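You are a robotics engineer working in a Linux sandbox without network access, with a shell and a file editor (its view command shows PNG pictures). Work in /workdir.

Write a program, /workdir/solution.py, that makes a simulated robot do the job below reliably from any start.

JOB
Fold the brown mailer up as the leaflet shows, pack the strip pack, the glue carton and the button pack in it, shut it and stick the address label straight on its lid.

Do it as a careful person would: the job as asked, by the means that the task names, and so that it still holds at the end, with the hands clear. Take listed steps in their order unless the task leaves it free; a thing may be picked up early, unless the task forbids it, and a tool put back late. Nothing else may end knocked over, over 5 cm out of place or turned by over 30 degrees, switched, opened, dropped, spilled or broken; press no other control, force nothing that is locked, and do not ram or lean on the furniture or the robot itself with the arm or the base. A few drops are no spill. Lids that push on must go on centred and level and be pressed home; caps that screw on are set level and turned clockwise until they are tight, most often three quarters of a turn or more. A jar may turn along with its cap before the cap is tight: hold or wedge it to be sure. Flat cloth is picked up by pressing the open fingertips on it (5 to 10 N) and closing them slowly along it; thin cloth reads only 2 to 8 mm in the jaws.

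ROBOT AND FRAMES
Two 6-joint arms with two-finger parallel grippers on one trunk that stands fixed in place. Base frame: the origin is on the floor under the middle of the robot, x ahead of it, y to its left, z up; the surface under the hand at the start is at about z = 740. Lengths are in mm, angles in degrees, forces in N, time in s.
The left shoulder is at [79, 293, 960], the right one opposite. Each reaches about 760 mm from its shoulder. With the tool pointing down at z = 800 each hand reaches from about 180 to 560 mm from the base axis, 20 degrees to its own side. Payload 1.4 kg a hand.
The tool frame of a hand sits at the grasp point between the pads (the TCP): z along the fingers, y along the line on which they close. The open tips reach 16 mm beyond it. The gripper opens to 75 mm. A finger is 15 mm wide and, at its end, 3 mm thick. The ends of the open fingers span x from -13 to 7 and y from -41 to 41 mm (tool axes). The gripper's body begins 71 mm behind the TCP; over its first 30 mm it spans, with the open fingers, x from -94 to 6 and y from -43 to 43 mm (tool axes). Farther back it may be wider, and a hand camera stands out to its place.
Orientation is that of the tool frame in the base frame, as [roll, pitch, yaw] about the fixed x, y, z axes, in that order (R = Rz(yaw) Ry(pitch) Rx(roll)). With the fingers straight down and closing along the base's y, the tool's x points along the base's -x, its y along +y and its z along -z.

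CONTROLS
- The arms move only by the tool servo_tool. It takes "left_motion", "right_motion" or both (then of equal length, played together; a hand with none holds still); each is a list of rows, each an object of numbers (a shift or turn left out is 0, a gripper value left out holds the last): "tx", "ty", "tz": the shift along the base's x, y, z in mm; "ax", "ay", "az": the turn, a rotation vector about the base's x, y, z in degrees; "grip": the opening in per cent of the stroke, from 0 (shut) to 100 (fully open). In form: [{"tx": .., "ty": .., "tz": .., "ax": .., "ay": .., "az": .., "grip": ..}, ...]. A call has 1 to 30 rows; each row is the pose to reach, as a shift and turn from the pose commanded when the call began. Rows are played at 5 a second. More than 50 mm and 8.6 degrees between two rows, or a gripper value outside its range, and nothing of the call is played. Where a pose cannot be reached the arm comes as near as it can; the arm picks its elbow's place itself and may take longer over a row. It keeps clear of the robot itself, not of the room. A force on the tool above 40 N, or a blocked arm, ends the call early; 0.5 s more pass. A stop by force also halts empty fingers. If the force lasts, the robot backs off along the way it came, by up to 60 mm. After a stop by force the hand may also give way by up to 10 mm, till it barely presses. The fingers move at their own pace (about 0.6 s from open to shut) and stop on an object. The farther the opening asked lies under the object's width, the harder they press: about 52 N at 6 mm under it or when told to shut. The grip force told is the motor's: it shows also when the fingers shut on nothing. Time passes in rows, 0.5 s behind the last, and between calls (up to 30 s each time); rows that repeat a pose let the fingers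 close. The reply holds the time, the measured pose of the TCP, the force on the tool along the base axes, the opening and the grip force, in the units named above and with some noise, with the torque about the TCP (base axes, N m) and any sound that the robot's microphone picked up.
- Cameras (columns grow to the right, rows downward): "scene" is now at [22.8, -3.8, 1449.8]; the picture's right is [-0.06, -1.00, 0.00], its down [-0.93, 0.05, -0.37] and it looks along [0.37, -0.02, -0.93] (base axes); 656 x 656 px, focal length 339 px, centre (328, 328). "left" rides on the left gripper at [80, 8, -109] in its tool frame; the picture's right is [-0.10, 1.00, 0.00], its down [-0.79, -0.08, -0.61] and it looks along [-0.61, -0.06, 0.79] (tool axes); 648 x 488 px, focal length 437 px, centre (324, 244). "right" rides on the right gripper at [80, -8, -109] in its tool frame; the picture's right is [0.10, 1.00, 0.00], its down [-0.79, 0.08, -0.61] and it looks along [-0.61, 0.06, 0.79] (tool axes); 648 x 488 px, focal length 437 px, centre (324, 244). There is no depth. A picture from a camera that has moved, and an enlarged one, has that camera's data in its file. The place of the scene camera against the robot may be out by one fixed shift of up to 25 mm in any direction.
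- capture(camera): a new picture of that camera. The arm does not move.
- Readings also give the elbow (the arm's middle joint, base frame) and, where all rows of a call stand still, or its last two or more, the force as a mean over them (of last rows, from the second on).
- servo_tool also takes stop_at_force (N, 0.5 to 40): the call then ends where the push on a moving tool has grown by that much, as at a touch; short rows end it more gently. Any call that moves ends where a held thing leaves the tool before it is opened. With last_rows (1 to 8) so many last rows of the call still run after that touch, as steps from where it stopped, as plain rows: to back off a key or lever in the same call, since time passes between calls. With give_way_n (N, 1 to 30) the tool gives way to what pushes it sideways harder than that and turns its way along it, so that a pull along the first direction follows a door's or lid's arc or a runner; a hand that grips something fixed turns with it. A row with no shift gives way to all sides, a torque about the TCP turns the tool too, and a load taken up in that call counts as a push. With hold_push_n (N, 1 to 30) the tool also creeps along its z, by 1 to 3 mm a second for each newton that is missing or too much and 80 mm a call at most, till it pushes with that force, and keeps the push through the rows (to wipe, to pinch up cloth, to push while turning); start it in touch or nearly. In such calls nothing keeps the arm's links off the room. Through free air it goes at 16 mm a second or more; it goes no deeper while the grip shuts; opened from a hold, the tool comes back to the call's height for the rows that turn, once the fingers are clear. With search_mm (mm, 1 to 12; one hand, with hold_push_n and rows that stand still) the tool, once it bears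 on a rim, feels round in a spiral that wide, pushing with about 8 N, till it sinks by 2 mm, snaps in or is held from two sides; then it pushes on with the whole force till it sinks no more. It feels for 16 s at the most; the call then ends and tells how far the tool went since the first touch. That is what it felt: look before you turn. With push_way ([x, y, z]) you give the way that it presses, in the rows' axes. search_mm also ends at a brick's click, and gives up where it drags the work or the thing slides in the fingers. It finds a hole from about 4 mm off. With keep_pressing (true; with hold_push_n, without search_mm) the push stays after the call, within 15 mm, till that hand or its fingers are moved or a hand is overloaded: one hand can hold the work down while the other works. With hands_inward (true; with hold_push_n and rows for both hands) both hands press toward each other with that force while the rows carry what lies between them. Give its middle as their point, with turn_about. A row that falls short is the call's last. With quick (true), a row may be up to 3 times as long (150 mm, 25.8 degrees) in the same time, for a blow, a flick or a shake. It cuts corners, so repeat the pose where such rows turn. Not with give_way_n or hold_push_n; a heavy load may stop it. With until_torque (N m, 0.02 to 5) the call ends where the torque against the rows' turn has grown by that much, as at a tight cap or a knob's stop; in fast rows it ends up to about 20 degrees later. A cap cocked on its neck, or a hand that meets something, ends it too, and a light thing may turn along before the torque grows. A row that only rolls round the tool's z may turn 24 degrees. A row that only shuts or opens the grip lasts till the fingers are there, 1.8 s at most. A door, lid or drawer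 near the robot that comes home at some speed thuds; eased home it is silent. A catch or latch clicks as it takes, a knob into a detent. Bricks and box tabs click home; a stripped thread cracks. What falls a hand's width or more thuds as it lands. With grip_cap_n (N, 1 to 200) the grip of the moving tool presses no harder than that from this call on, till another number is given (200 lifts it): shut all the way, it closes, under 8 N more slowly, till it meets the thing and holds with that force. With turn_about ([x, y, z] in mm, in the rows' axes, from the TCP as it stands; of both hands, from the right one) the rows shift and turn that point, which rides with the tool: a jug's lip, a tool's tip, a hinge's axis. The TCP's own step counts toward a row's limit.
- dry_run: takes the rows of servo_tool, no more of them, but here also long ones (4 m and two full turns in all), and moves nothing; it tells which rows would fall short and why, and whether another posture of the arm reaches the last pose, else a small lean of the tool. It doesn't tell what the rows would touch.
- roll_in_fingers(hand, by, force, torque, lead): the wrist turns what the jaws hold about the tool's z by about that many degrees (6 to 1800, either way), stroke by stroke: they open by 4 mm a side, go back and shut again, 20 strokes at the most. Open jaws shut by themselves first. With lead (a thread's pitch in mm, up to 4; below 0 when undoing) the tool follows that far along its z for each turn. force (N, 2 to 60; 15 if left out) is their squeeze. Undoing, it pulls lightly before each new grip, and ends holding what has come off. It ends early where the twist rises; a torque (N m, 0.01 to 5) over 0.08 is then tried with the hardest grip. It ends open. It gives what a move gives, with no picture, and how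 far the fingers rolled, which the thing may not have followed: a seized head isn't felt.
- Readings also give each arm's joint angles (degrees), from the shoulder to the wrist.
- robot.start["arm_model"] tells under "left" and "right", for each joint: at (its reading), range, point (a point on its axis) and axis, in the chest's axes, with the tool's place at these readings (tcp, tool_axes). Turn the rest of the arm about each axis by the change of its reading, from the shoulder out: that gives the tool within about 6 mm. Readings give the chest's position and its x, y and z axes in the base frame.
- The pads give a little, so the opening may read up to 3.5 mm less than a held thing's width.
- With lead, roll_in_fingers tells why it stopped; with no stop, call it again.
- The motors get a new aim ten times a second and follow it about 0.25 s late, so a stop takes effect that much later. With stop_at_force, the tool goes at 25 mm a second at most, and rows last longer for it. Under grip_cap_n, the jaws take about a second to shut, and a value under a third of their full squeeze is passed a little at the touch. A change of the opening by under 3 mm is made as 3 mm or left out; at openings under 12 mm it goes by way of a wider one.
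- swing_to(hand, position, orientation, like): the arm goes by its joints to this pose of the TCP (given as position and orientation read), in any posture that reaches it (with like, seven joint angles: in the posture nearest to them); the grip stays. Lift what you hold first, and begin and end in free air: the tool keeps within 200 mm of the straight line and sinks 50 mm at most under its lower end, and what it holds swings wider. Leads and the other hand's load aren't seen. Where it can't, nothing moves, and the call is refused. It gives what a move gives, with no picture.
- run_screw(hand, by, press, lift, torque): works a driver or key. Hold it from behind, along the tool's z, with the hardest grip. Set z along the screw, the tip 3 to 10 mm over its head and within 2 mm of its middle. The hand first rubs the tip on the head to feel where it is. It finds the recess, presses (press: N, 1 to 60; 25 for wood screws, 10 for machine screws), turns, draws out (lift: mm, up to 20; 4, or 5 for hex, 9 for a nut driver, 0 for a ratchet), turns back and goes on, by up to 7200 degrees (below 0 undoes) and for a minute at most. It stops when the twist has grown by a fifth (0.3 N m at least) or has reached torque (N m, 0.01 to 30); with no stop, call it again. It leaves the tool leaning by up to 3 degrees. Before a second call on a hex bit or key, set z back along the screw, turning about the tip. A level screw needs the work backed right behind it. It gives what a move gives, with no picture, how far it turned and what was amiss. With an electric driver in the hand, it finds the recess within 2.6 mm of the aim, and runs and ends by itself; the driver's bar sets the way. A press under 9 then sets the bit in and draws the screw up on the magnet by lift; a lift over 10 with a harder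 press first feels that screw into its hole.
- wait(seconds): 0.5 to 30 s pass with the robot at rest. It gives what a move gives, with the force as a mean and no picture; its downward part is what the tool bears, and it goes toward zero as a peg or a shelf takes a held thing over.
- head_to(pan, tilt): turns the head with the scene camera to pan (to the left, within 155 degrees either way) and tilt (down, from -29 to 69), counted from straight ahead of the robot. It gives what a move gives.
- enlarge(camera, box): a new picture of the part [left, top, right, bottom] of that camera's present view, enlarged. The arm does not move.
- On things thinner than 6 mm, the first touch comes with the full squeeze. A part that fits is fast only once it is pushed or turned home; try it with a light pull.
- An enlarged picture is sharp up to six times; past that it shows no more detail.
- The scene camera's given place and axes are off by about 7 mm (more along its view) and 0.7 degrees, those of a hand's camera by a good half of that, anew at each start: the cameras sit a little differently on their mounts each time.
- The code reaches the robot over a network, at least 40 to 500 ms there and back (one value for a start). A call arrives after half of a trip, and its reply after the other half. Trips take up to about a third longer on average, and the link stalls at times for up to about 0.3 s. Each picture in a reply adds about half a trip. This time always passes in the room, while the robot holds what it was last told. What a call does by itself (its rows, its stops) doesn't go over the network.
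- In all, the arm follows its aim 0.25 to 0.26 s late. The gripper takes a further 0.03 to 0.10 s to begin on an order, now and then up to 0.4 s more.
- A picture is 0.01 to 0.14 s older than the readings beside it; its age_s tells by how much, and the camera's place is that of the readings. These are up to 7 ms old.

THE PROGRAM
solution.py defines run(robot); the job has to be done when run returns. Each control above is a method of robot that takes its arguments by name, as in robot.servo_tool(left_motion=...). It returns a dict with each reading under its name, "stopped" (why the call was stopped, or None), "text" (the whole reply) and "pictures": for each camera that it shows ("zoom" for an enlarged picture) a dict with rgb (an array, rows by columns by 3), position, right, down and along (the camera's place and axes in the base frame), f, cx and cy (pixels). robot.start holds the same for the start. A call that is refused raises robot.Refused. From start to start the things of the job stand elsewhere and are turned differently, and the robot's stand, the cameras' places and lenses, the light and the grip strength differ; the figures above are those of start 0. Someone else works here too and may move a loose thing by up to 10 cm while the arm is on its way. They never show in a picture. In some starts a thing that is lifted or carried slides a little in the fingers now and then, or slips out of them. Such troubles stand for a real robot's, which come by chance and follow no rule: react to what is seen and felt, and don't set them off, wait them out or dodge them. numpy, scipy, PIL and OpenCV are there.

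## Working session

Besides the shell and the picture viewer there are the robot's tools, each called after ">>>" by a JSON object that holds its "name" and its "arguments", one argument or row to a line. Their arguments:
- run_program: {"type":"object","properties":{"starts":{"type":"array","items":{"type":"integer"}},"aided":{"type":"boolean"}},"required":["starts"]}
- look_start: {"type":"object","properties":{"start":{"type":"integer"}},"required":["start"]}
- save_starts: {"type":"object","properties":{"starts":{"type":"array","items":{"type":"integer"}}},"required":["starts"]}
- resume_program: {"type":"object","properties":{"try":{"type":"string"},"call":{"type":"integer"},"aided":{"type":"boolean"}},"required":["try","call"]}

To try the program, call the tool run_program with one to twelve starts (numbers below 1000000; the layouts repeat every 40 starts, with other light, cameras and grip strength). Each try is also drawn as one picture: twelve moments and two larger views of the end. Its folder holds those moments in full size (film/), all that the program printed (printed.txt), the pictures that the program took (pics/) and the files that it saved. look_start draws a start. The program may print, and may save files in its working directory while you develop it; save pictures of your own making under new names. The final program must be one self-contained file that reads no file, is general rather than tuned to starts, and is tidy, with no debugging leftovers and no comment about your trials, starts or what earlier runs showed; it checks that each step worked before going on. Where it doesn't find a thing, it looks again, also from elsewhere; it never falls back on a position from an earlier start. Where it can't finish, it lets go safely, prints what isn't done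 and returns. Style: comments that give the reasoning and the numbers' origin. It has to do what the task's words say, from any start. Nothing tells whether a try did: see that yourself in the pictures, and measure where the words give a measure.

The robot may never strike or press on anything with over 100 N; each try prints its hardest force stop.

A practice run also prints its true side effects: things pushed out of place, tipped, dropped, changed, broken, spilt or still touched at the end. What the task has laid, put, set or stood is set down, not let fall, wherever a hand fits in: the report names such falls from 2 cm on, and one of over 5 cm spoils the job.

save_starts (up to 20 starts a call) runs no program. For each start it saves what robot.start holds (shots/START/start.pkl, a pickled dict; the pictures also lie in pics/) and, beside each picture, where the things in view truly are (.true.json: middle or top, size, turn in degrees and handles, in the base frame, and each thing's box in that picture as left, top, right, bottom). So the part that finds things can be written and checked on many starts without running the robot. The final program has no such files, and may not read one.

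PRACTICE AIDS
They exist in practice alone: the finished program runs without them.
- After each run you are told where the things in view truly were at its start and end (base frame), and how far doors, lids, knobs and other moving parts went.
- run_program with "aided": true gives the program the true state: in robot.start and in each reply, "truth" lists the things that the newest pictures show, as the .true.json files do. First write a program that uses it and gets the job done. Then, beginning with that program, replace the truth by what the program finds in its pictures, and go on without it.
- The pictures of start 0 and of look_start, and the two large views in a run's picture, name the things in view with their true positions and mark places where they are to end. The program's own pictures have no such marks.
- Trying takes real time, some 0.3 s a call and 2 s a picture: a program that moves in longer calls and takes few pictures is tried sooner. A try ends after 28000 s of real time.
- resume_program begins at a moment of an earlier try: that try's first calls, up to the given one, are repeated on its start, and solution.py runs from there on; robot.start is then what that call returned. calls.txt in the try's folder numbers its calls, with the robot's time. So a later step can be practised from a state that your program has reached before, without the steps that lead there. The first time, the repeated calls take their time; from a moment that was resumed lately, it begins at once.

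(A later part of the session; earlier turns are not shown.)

```bash
cd /workdir && ls && wc -l src/*.py
```

```text
an1.py
an3.py
an4.py
an5.py
cal.py
dev
dry.py
film.py
fit0.py
fit1.py
fit2.py
geo.py
holdopt.py
lay.py
mk.sh
mont.py
off.py
over.py
pics
pipe.py
plan.py
rect.py
runs
scan.py
shots
side.py
smoke.py
solution.py
src
start0
t1.py
t2.py
t3.py
t4.py
t5.py
t6.py
t7.py
tools_list.py
v
world.py
worlds.pkl
  163 src/a_geom.py
  154 src/b_arm.py
  204 src/c_rig.py
  288 src/d_see.py
  392 src/e_fold.py
  135 src/h_plan.py
   22 src/k_job.py
  100 src/x_dev.py
 1458 total
```

```bash
cd /workdir && cat src/a_geom.py src/b_arm.py
```

```text
import re
from functools import partial
from itertools import product
import time

import cv2
import numpy as np
from scipy.ndimage import binary_dilation, binary_fill_holes, distance_transform_edt, label as label_patches
from scipy.optimize import least_squares
from scipy.spatial.transform import Rotation

inv, norm = np.linalg.inv, np.linalg.norm
LEFT, RIGHT = 1, -1     # a hand is named by the sign of y on its side
TABLE = 740.0


class Failed(Exception):
    """A step did not work; the text says which."""


# ---------------------------------------------------------------- geometry (mm, degrees)

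def turn(vector):
    return Rotation.from_rotvec(np.asarray(vector, float), degrees=True).as_matrix()


def turn_vector(matrix):
    return Rotation.from_matrix(matrix).as_rotvec(degrees=True)


def frame(origin=(0, 0, 0), axes=np.eye(3)):
    pose = np.eye(4)
    pose[:3, :3], pose[:3, 3] = axes, origin
    return pose


def flat(x, y, yaw, z=TABLE):
    return frame((x, y, z), turn((0, 0, yaw)))


def yaw_of(pose):
    return np.degrees(np.arctan2(pose[1, 0], pose[0, 0]))


def carry(pose, points):
    return np.asarray(points, float) @ pose[:3, :3].T + pose[:3, 3]


def unit(vector):
    return np.asarray(vector, float) / norm(vector)


def cos(angle):
    return np.cos(np.radians(angle))


def sin(angle):
    return np.sin(np.radians(angle))


def span(start, end, step):
    return np.linspace(start, end, int(np.ceil(abs(end - start) / step)) + 1)


def blend(a, b, share):
    """The pose that lies this share of the way from a to b."""
    twist = turn_vector(b[:3, :3] @ a[:3, :3].T)
    return frame(a[:3, 3] + share * (b[:3, 3] - a[:3, 3]), turn(share * twist) @ a[:3, :3])


def rows_needed(a, b, step, twist):
    far = norm(b[:3, 3] - a[:3, 3]) / step
    return int(np.ceil(max(far, norm(turn_vector(b[:3, :3] @ a[:3, :3].T)) / twist, 0.1)))


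CELL = 4.0      # mm between the points of a view from above
GRID = np.stack(np.meshgrid(np.arange(100, 1000, CELL), np.arange(-760, 760, CELL), indexing='ij'), 2)


def at_height(points, z):
    return np.concatenate([points, np.full((*np.shape(points)[:-1], 1), z)], -1)


def nudged(pose, change):
    return pose @ frame(change[:3], turn(change[3:]))


def on_map(values, points):
    cells = np.clip(np.round((points[..., :2] - GRID[0, 0]) / CELL), 0, np.array(values.shape) - 1)
    return values[tuple(np.moveaxis(cells.astype(int), -1, 0))]


# ---------------------------------------------------------------- the mailer
# Its frame: origin on the table under the middle of the floor panel, u (x) toward the lid,
# v (y) to the left. The outlines are those of the flat blank, measured in the pictures.

CARD = 2.8
FLOOR_U, FLOOR_V = 66.5, 108.3


def both_halves(half):
    half = np.array(half, float)
    return np.vstack([half, (half * [1, -1])[::-1]])


def rectangle(length, width):
    return both_halves([(-length / 2, width / 2), (length / 2, width / 2)])


def blank():
    """name: (parent, a point of the crease, its axis, outline). Paired panels are (name, side)."""
    panels = {
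        'floor': (None, None, None, both_halves([(-66.5, 108.3), (66.5, 108.3)])),
        'front': ('floor', (-66.5, 0), (0, 1), both_halves([(-139, 105), (-66.5, 105)])),
        'back': ('floor', (66.5, 0), (0, -1), both_halves([(66.5, 105), (139.6, 105)])),
        'lid': ('back', (139.6, 0), (0, -1), both_halves([(139.6, 97.6), (269.1, 97.6)])),
        'tuck': ('lid', (269.1, 0), (0, -1),
                 both_halves([(269.1, 93), (315, 93), (326, 90), (334, 82), (336.5, 71)]))}
    ear = np.array([(69.5, 105), (137.5, 105), (134.5, 142), (121.5, 166), (73, 166), (69.5, 163)])
    wing = [(142, 97.6), (263, 97.6), (240, 161.5), (195, 161.5), (172, 145), (157, 131),
            (148, 119), (143.5, 108)]
    for s in (LEFT, RIGHT):
        for name, parent, crease, outline in (
                ('front ear', 'front', 105, ear * [-1, 1]), ('back ear', 'back', 105, ear),
                ('wing', 'lid', 97.6, wing),
                ('outer', 'floor', 108.3, [(-68, 108.3), (68, 108.3), (68, 181.3), (-68, 181.3)]),
                ('top', ('outer', s), 181.3, [(-64, 181.3), (64, 181.3), (64, 188.2), (-64, 188.2)]),
                ('inner', ('top', s), 188.2, [(-64, 188.2), (64, 188.2), (61.3, 258), (-61.3, 258)])):
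            panels[name, s] = (parent, (0, s * crease), (s, 0), np.array(outline, float) * [1, s])
    return panels


PANELS = blank()


def crease(name, angle):
    """The motion that folds a panel of the flat blank by this angle."""
    _, point, axis, _ = PANELS[name]
    pivot, fold = np.array([*point, CARD / 2]), turn(np.array([*axis, 0]) * angle)
    return frame(pivot - fold @ pivot, fold)


def panel_frames(pose, angles):
    frames = {'floor': pose}
    for name, (parent, *_) in PANELS.items():
        if parent:
            frames[name] = frames[parent] @ crease(name, angles.get(name, 0))
    return frames


def outward(outline):
    """Unit normals of a convex outline's edges, pointing out."""
    along = np.roll(outline, -1, 0) - outline
    normals = along[:, ::-1] * [1, -1] / norm(along, axis=1)[:, None]
    return normals * np.sign(np.sum(normals * (outline - outline.mean(0)), 1))[:, None]


def slab_distance(pose, outline, thickness, points):
    """From points to a convex outline that is thickened along its frame's z (never too large)."""
    local, normals = carry(inv(pose), points), outward(outline)
    beside = (local[..., :2] @ normals.T - np.sum(normals * outline, 1)).max(-1)
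    above = np.abs(local[..., 2] - thickness / 2) - thickness / 2
    return np.hypot(np.maximum(beside, 0), np.maximum(above, 0))


# ---------------------------------------------------------------- one arm

JOINTS = [0, 1, 3, 4, 5, 6]     # the third of the seven readings is no joint
TIP = 16.0                      # the fingertips lie this far beyond the TCP
# Friction makes each joint trail its command by this much (measured in free moves).
LAG = np.array([0.35, 1.3, 0.95, 1.15, 1.1, 0.85])
# N m per radian with which the joints pull toward their command.
STIFFNESS = np.array([80, 80, 80, 10, 10, 10.0])


def hand_balls(gap):
    """Balls (x, y, z, radius) in the tool frame that cover the gripper and its camera."""
    balls = [(x, y, -63, 14) for x in (-82, -57, -31, -6) for y in (-32, -11, 11, 32)]
    balls += [(-44, 0, -95, 32), (-44, 0, -125, 32), (-80, 0, -90, 20), (-44, 0, -166, 40),
              (80, 0, -115, 20), (45, 0, -115, 9), (15, 0, -115, 9)]
    # A finger is a wedge: straight on the camera's side, sloping at 45 degrees on the other.
    for z, back, thick, count in ((14, -4, 2.5, 2), (6, -12, 4, 2), (-4, -22, 7, 3),
                                  (-14, -33, 12, 3), (-26, -48, 17, 3), (-41, -85, 24, 4)):
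        balls += [(x, side * (gap + thick) / 2, z, thick / 2) for side in (1, -1)
                  for x in np.linspace(back + thick / 2, 7 - thick / 2, count)]
    return np.array(balls, float)


class Arm:
    """Kinematics of one arm, for many postures at once, as it is read and as it truly stands."""

    def __init__(self, side, start):
        self.name = 'left' if side == LEFT else 'right'
        model, chest = start['arm_model'][self.name], np.array(start['chest position'])
        self.zero = np.array(model['at'])[JOINTS]
        self.limits = np.array(model['range'])[JOINTS].T
        self.points = np.array(model['point'])[JOINTS] + chest
        self.axes = np.array([unit(model['axis'][j]) for j in JOINTS])
        self.home = frame(model['tcp'] + chest, turn(turn_vector(np.array(model['tool_axes']).T)))
        # Rows: joint offsets, sag per N m of weight, shift and turn of the foot and of the camera.
        self.error = np.zeros((4, 6))
        self.gap = start[self.name + '_finger_gap']
        self.resync(start)

    def joints(self, reading):
        return np.array(reading[self.name + '_joint angles'])[JOINTS]

    def resync(self, reading):
        """Take the command to be where the arm stands."""
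        self.aim = self.ordered = self.joints(reading)
        self.drag = np.zeros(6)
        self.command = self.nominal(self.aim)[0][0]

    def nominal(self, q):
        """Tool poses, joint points and joint axes by the robot's own model."""
        q = np.atleast_2d(q)
        spin, shift = np.tile(np.eye(3), (len(q), 1, 1)), np.zeros((len(q), 3))
        points, axes = [], []
        for point, axis, angle in zip(self.points, self.axes, (q - self.zero).T):
            points.append(spin @ point + shift)
            axes.append(spin @ axis)
            skew = np.cross(np.eye(3), axis)
            spin = spin @ (np.eye(3) + sin(angle)[:, None, None] * skew
                           + (1 - cos(angle))[:, None, None] * (skew @ skew))
            shift = points[-1] - spin @ point
        poses = np.tile(np.eye(4), (len(q), 1, 1))
        poses[:, :3, :3], poses[:, :3, 3] = spin, shift
        return poses @ self.home, np.stack(points, 1), np.stack(axes, 1)

    def true(self, q, error=None):
        """The same with the calibrated errors."""
        offset, sag, foot = (self.error if error is None else error)[:3]
        poses, points, axes = self.nominal(q)
        # Rough masses (kg) of the links beyond each joint: only the load's shape matters.
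        centres = [points[:, 1:3].mean(1), points[:, 2:4].mean(1), points[:, 4], points[:, 5],
                   (poses @ [-35, 0, -100, 1])[:, :3]]
        weight = np.zeros((len(poses), 6))
        for last, (mass, centre) in enumerate(zip((1.2, 0.9, 0.45, 0.4, 0.75), centres), 2):
            lever = np.cross(axes[:, :last], centre[:, None] - points[:, :last])
            weight[:, :last] -= 9.81e-3 * mass * lever[..., 2]
        poses, points, axes = self.nominal(q + offset + sag * weight)
        base = frame(self.points[0] + foot[:3], turn(foot[3:])) @ frame(-self.points[0])
        return base @ poses, carry(base, points), axes @ base[:3, :3].T

    def camera(self, q, given, error=None):
        """The true pose of the hand's camera, from the one that comes with its picture."""
        error = self.error if error is None else error
        return nudged(np.squeeze(self.true(q, error)[0] @ inv(self.nominal(q)[0])) @ given, error[3])

    def solve(self, goals):
        """Joint readings at which the tool truly has these poses, and by how much it misses."""
        goals = np.array(goals)
        out = goals[:, :2, 3] - self.points[0, :2]
        q = np.tile([0, 35, 90, 50, 90, 0.0], (len(goals), 1))
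        q[:, 0] = -np.degrees(np.arctan2(out[:, 1], out[:, 0]))
        short, busy = np.full(len(q), np.inf), np.arange(len(q))
        for _ in range(30):
            poses, points, axes = self.true(q[busy])
            twist = turn_vector(goals[busy, :3, :3] @ poses[:, :3, :3].transpose(0, 2, 1))
            # A degree of twist counts like 3 mm.
            miss = np.hstack([goals[busy, :3, 3] - poses[:, :3, 3], 3 * twist])
            slope = np.concatenate([np.radians(np.cross(axes, poses[:, None, :3, 3] - points)),
                                    3 * axes], 2)
            step = np.linalg.solve(slope @ slope.transpose(0, 2, 1) + 0.02 * np.eye(6),
                                   slope @ miss[..., None])[..., 0]
            step /= np.maximum(1, np.abs(step).max(1, keepdims=True) / 30)
            moved = np.clip(q[busy] + step, self.limits[0] + 3, self.limits[1] - 3) - q[busy]
            q[busy], short[busy] = q[busy] + moved, norm(miss, axis=1)
            busy = busy[np.abs(moved).max(1) > 0.05]
            if not len(busy):
                break
        return q, short

    def balls(self, q, gap, as_read=False):
        """Centres (postures, balls, 3) and radii of balls round hand, wrist and both long links."""
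        poses, points, axes = self.nominal(q) if as_read else self.true(q)
        hand = hand_balls(gap)
        motor = points[:, 4] - 27 * axes[:, 4]
        links = [points[:, j] + share * (points[:, j - 1] - points[:, j])
                 for j in (3, 2) for share in (0, 0.2, 0.4, 0.6, 0.8)]
        centres = hand[:, :3] @ poses[:, :3, :3].transpose(0, 2, 1) + poses[:, None, :3, 3]
        centres = np.concatenate([centres, np.stack([points[:, 4], motor, *links], 1)], 1)
        return centres, np.r_[hand[:, 3], 38, 40, [45] * len(links)]

    def levers(self, q):
        """Metres that the fingertips move for a radian of each joint, and the joints' axes."""
        poses, points, axes = self.nominal(q)
        return np.cross(axes, (poses @ [0, 0, TIP, 1])[:, None, :3] - points) / 1000, axes

    def give(self, way):
        """Millimetres by which a newton along this direction holds the fingertips back."""
        return 1000 * np.sum((self.levers(self.aim)[0] @ way) ** 2 / STIFFNESS)

    def wind(self, q, force):
        """How far the joints' commands must lie beyond q for the fingertips to push with force."""
        levers, axes = self.levers(q)
        wind = np.degrees(np.sum(levers * np.reshape(force, (-1, 1, 3)), 2) / STIFFNESS)
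        # A tool that stands some 25 degrees off its command counts as blocked.
        return wind / np.maximum(1, norm(wind[:, None] @ axes, axis=2) / 21)

    def order(self, q, force):
        """The pose to command so that the joints come to q and the fingertips push with force."""
        # A joint that has moved 0.1 degrees one way is sliding that way against its friction.
        self.drag = np.clip(self.drag + (q - self.aim) / 0.1, -1, 1)
        self.aim = q
        self.ordered = np.clip(q + LAG * self.drag + self.wind(q, force)[0],
                               self.limits[0] + 0.3, self.limits[1] - 0.3)
        return self.nominal(self.ordered)[0][0]

    def row(self, pose, gap):
        """The row of servo_tool that commands this pose."""
        change = np.r_[pose[:3, 3] - self.command[:3, 3],
                       turn_vector(pose[:3, :3] @ self.command[:3, :3].T)]
        row = dict(zip(('tx', 'ty', 'tz', 'ax', 'ay', 'az'), change.tolist()))
        if gap is not None:
            row['grip'] = float(np.clip(gap / 0.75, 0, 100))
        return row
```

```bash
cd /workdir && cat src/c_rig.py
```

```text
# ---------------------------------------------------------------- moving both arms

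TO_ROBOT, OUTWARD = (-1, 0, 0), (0, 1, 0)


def lean(sideways, forward=0):
    """Direction of a left hand's fingers that lean inward and away from the robot."""
    return np.array([sin(forward) * cos(sideways), -sin(sideways), -cos(forward) * cos(sideways)])


def tool(point, fingers, camera, offset=(2, 0, TIP)):
    """Tool pose with its point `offset` at `point`, given where fingers and camera side face."""
    z = unit(fingers)
    y = unit(np.cross(z, camera))
    axes = np.c_[np.cross(y, z), y, z]
    return frame(point - axes @ offset, axes)


def mirrored(side, pose):
    """Poses are written for the left hand; this gives the same for either."""
    flip = np.diag([1, side, 1, 1])
    return flip @ pose @ flip


def raised(pose, height):
    return frame((0, 0, height)) @ pose


def backed(pose, distance):
    return pose @ frame((0, 0, -distance))


def between(ours, theirs):
    """The clearance between two arms' balls; the small ones at the fingertips are left out."""
    (a, ra), (b, rb) = ((centres[:, radii > 8], radii[radii > 8]) for centres, radii in (ours, theirs))
    squares = np.sum(a * a, 2)[..., None] + np.sum(b * b, 2)[:, None] - 2 * a @ b.transpose(0, 2, 1)
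    return ((np.sqrt(np.abs(squares)) - rb).min(2) - ra).min(1)


def from_plate(centres, radii):
    """The plate that carries the arms reaches to x = 160, at z = 875 to 895."""
    apart = np.hypot(np.maximum(centres[..., 0] - 160, 0), np.maximum(np.abs(centres[..., 2] - 885) - 10, 0))
    return (apart - radii)[:, :-5].min(1)


def from_mailer(centres, radii, angles):
    return np.min([(slab_distance(pose, PANELS[name][3], CARD, centres) - radii).min(1)
                   for name, pose in panel_frames(np.eye(4), angles).items()], 0)


class Rig:
    """The two arms, what is known to stand round them, and the ways to move them."""

    clicks = 0      # heard so far

    def __init__(self, robot):
        self.robot, self.reading = robot, robot.start
        self.arms = {side: Arm(side, robot.start) for side in (LEFT, RIGHT)}
        self.box = None         # the mailer's pose
        self.angles = {}        # and the angles of its creases
        self.obstacles = {}     # name: (map of the distance from it, height of its top)
        self.scene_error = np.eye(4)

    def pose(self, side):
        """Where the tool is meant to stand."""
        return self.arms[side].true(self.arms[side].aim)[0][0]

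    def actual(self, side):
        arm = self.arms[side]
        return arm.true(arm.joints(self.reading))[0][0]

    def gap(self, side):
        return self.reading[self.arms[side].name + '_finger_gap']

    def expect(self, condition, trouble):
        if not condition:
            raise Failed(trouble)

    def play(self, sides, postures, gap=None, force=(0, 0, 0)):
        """Take one arm, or a pair, through these postures; gap and force may change by row."""
        if np.isscalar(sides):
            sides, postures = [sides], [postures]
        count = len(postures[0])
        forces = np.broadcast_to(force, (len(sides), count, 3))
        goals = [{side: (self.arms[side].order(q[k], push[k]), width)
                  for side, q, push in zip(sides, postures, forces)}
                 for k, width in enumerate(np.broadcast_to(gap, count))]
        while goals:
            goals = self.send(goals)

    def send(self, goals, **options):
        """One call of servo_tool toward these goals, {side: (pose, gap)}; returns those left."""
        rows, reached, last = [], [], {side: self.arms[side].command for side in goals[0]}
        for k, goal in enumerate(goals[:30]):
            # servo_tool allows 30 rows of 50 mm and 8.6 degrees.
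            parts = max(rows_needed(last[side], goal[side][0], 49, 8.4) for side in goal)
            rows += [{side: (blend(last[side], pose, (n + 1) / parts), gap)
                      for side, (pose, gap) in goal.items()} for n in range(parts)]
            reached += [k] * (parts - 1) + [k + 1]
            last = {side: pose for side, (pose, _) in goal.items()}
        del rows[30:]
        self.reading = self.robot.servo_tool(**{
            self.arms[side].name + '_motion': [self.arms[side].row(*row[side]) for row in rows]
            for side in last}, **options)
        self.clicks += self.reading['text'].count('click')
        for side, (pose, gap) in rows[-1].items():
            self.arms[side].command = pose
            self.arms[side].gap = self.arms[side].gap if gap is None else gap
        why = self.reading['stopped'] or ''
        # Card that slides between the jaws counts as a lost load. That ends the call and takes
        # the push off both hands, so both are sent on to where they were meant to be.
        slipped = re.search(r'row (\d+).*left the tool', why)
        if slipped:
            holding = {side: (arm.command, None) for side, arm in self.arms.items()}
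            for arm in self.arms.values():
                arm.command = arm.nominal(arm.joints(self.reading))[0][0]
            done = min(reached[min(int(slipped[1]), len(rows)) - 1], len(goals) - 1)
            return [{**holding, **goal} for goal in goals[done:]]
        if why or 'short by' in self.reading['text']:
            for side in self.arms if why else last:
                self.arms[side].resync(self.reading)
            raise Failed('an arm was stopped on its way')
        return goals[reached[len(rows) - 1]:]

    def follow(self, side, poses, gap=None, force=(0, 0, 0)):
        postures, miss = self.arms[side].solve(poses)
        if miss.max() > 2:
            raise Failed(f'the {self.arms[side].name} arm cannot reach its work')
        self.play(side, postures, gap, force)

    def line(self, side, goal, step=15, gap=None, force=(0, 0, 0)):
        """Straight to the goal, step mm a row."""
        start = self.pose(side)
        count = rows_needed(start, goal, step, 6)
        self.follow(side, [blend(start, goal, (k + 1) / count) for k in range(count)], gap, force)

    def stay(self, side, gap=None, force=(0, 0, 0), rows=2):
        self.play(side, [self.arms[side].aim] * rows, gap, force)

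    def squeeze(self, side, force, rows=4):
        """Shut the jaws with no more than this force, which also caps all later grips."""
        arm = self.arms[side]
        goals = [{side: (arm.command, 0)}] * rows
        while goals:
            goals = self.send(goals, grip_cap_n=force)

    def keep_clear(self, name, cells, top):
        self.obstacles[name] = (CELL * distance_transform_edt(~cells), top)

    def room(self, side, postures, gap):
        """The clearance of an arm in these postures from each thing round it."""
        balls, other = self.arms[side].balls(postures, gap), self.arms[-side]
        gaps = {'arm': between(balls, other.balls(other.aim, other.gap)), **self.surroundings(*balls),
                'table': (balls[0][..., 2] - balls[1]).min(1) - TABLE}
        if self.box is not None:
            gaps['mailer'] = from_mailer(carry(inv(self.box), balls[0]), balls[1], self.angles)
        return gaps

    def surroundings(self, centres, radii):
        gaps = {'plate': from_plate(centres, radii)}
        for name, (distances, top) in self.obstacles.items():
            gaps[name] = (np.hypot(on_map(distances, centres), np.maximum(centres[..., 2] - top, 0))
                          - radii).min(1)
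        return gaps

    def parked(self, side):
        """Beside the mailer and high enough to pass over feeder, packs and side walls."""
        return mirrored(side, tool((330, 390, TABLE + 190), (sin(20), 0, -cos(20)), (-1, 0, 0)))

    def travel(self, side, goal, gap):
        """Through free air to the goal, by the route that keeps best clear of everything."""
        arm, best = self.arms[side], (-np.inf, None)
        start, width = self.pose(side), max(gap, arm.gap)
        ways = [(0, 0, 0), (0, 0, 50), (0, 0, 110), (-50, 0, 80), (0, side * 70, 60),
                (-60, side * 110, 110)]
        poses = [frame(way) @ end for end in (start, goal) for way in ways]
        stops, miss = arm.solve(poses + [self.parked(side)])
        if miss[len(ways)] > 2:
            raise Failed(f'the {arm.name} arm cannot reach its work')
        stops[0] = arm.aim
        routes = [[0, k, *via, k + len(ways), len(ways)] for via in ([], [-1]) for k in range(len(ways))]
        for route in routes:
            path = [arm.aim]
            for q in stops[route[1:]]:
                path += list(np.linspace(path[-1], q, int(np.ceil(np.abs(q - path[-1]).max() / 5)) + 1)[1:])
            clear = np.min(list(self.room(side, path, width).values()), 0)
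            # The arm cuts corners, so 30 mm are asked for, but less near the route's ends.
            tips = arm.true(path)[0][:, :3, 3]
            wanted = np.minimum(30, np.minimum(clear[0] + norm(tips - tips[0], axis=1) / 4,
                                               clear[-1] + norm(tips - tips[-1], axis=1) / 4))
            score = (clear - wanted).min() - len(path) / 10
            if score > best[0]:
                best = (score, path, clear)
            if (clear - wanted).min() > -1:
                break
        if best[2].min() < min(0, best[2][0], best[2][-1]) - 1:
            raise Failed(f'the {arm.name} arm has no free way')
        self.play(side, best[1], gap)

    def park(self, *sides):
        for side in sides:
            self.travel(side, self.parked(side), self.arms[side].gap)
```

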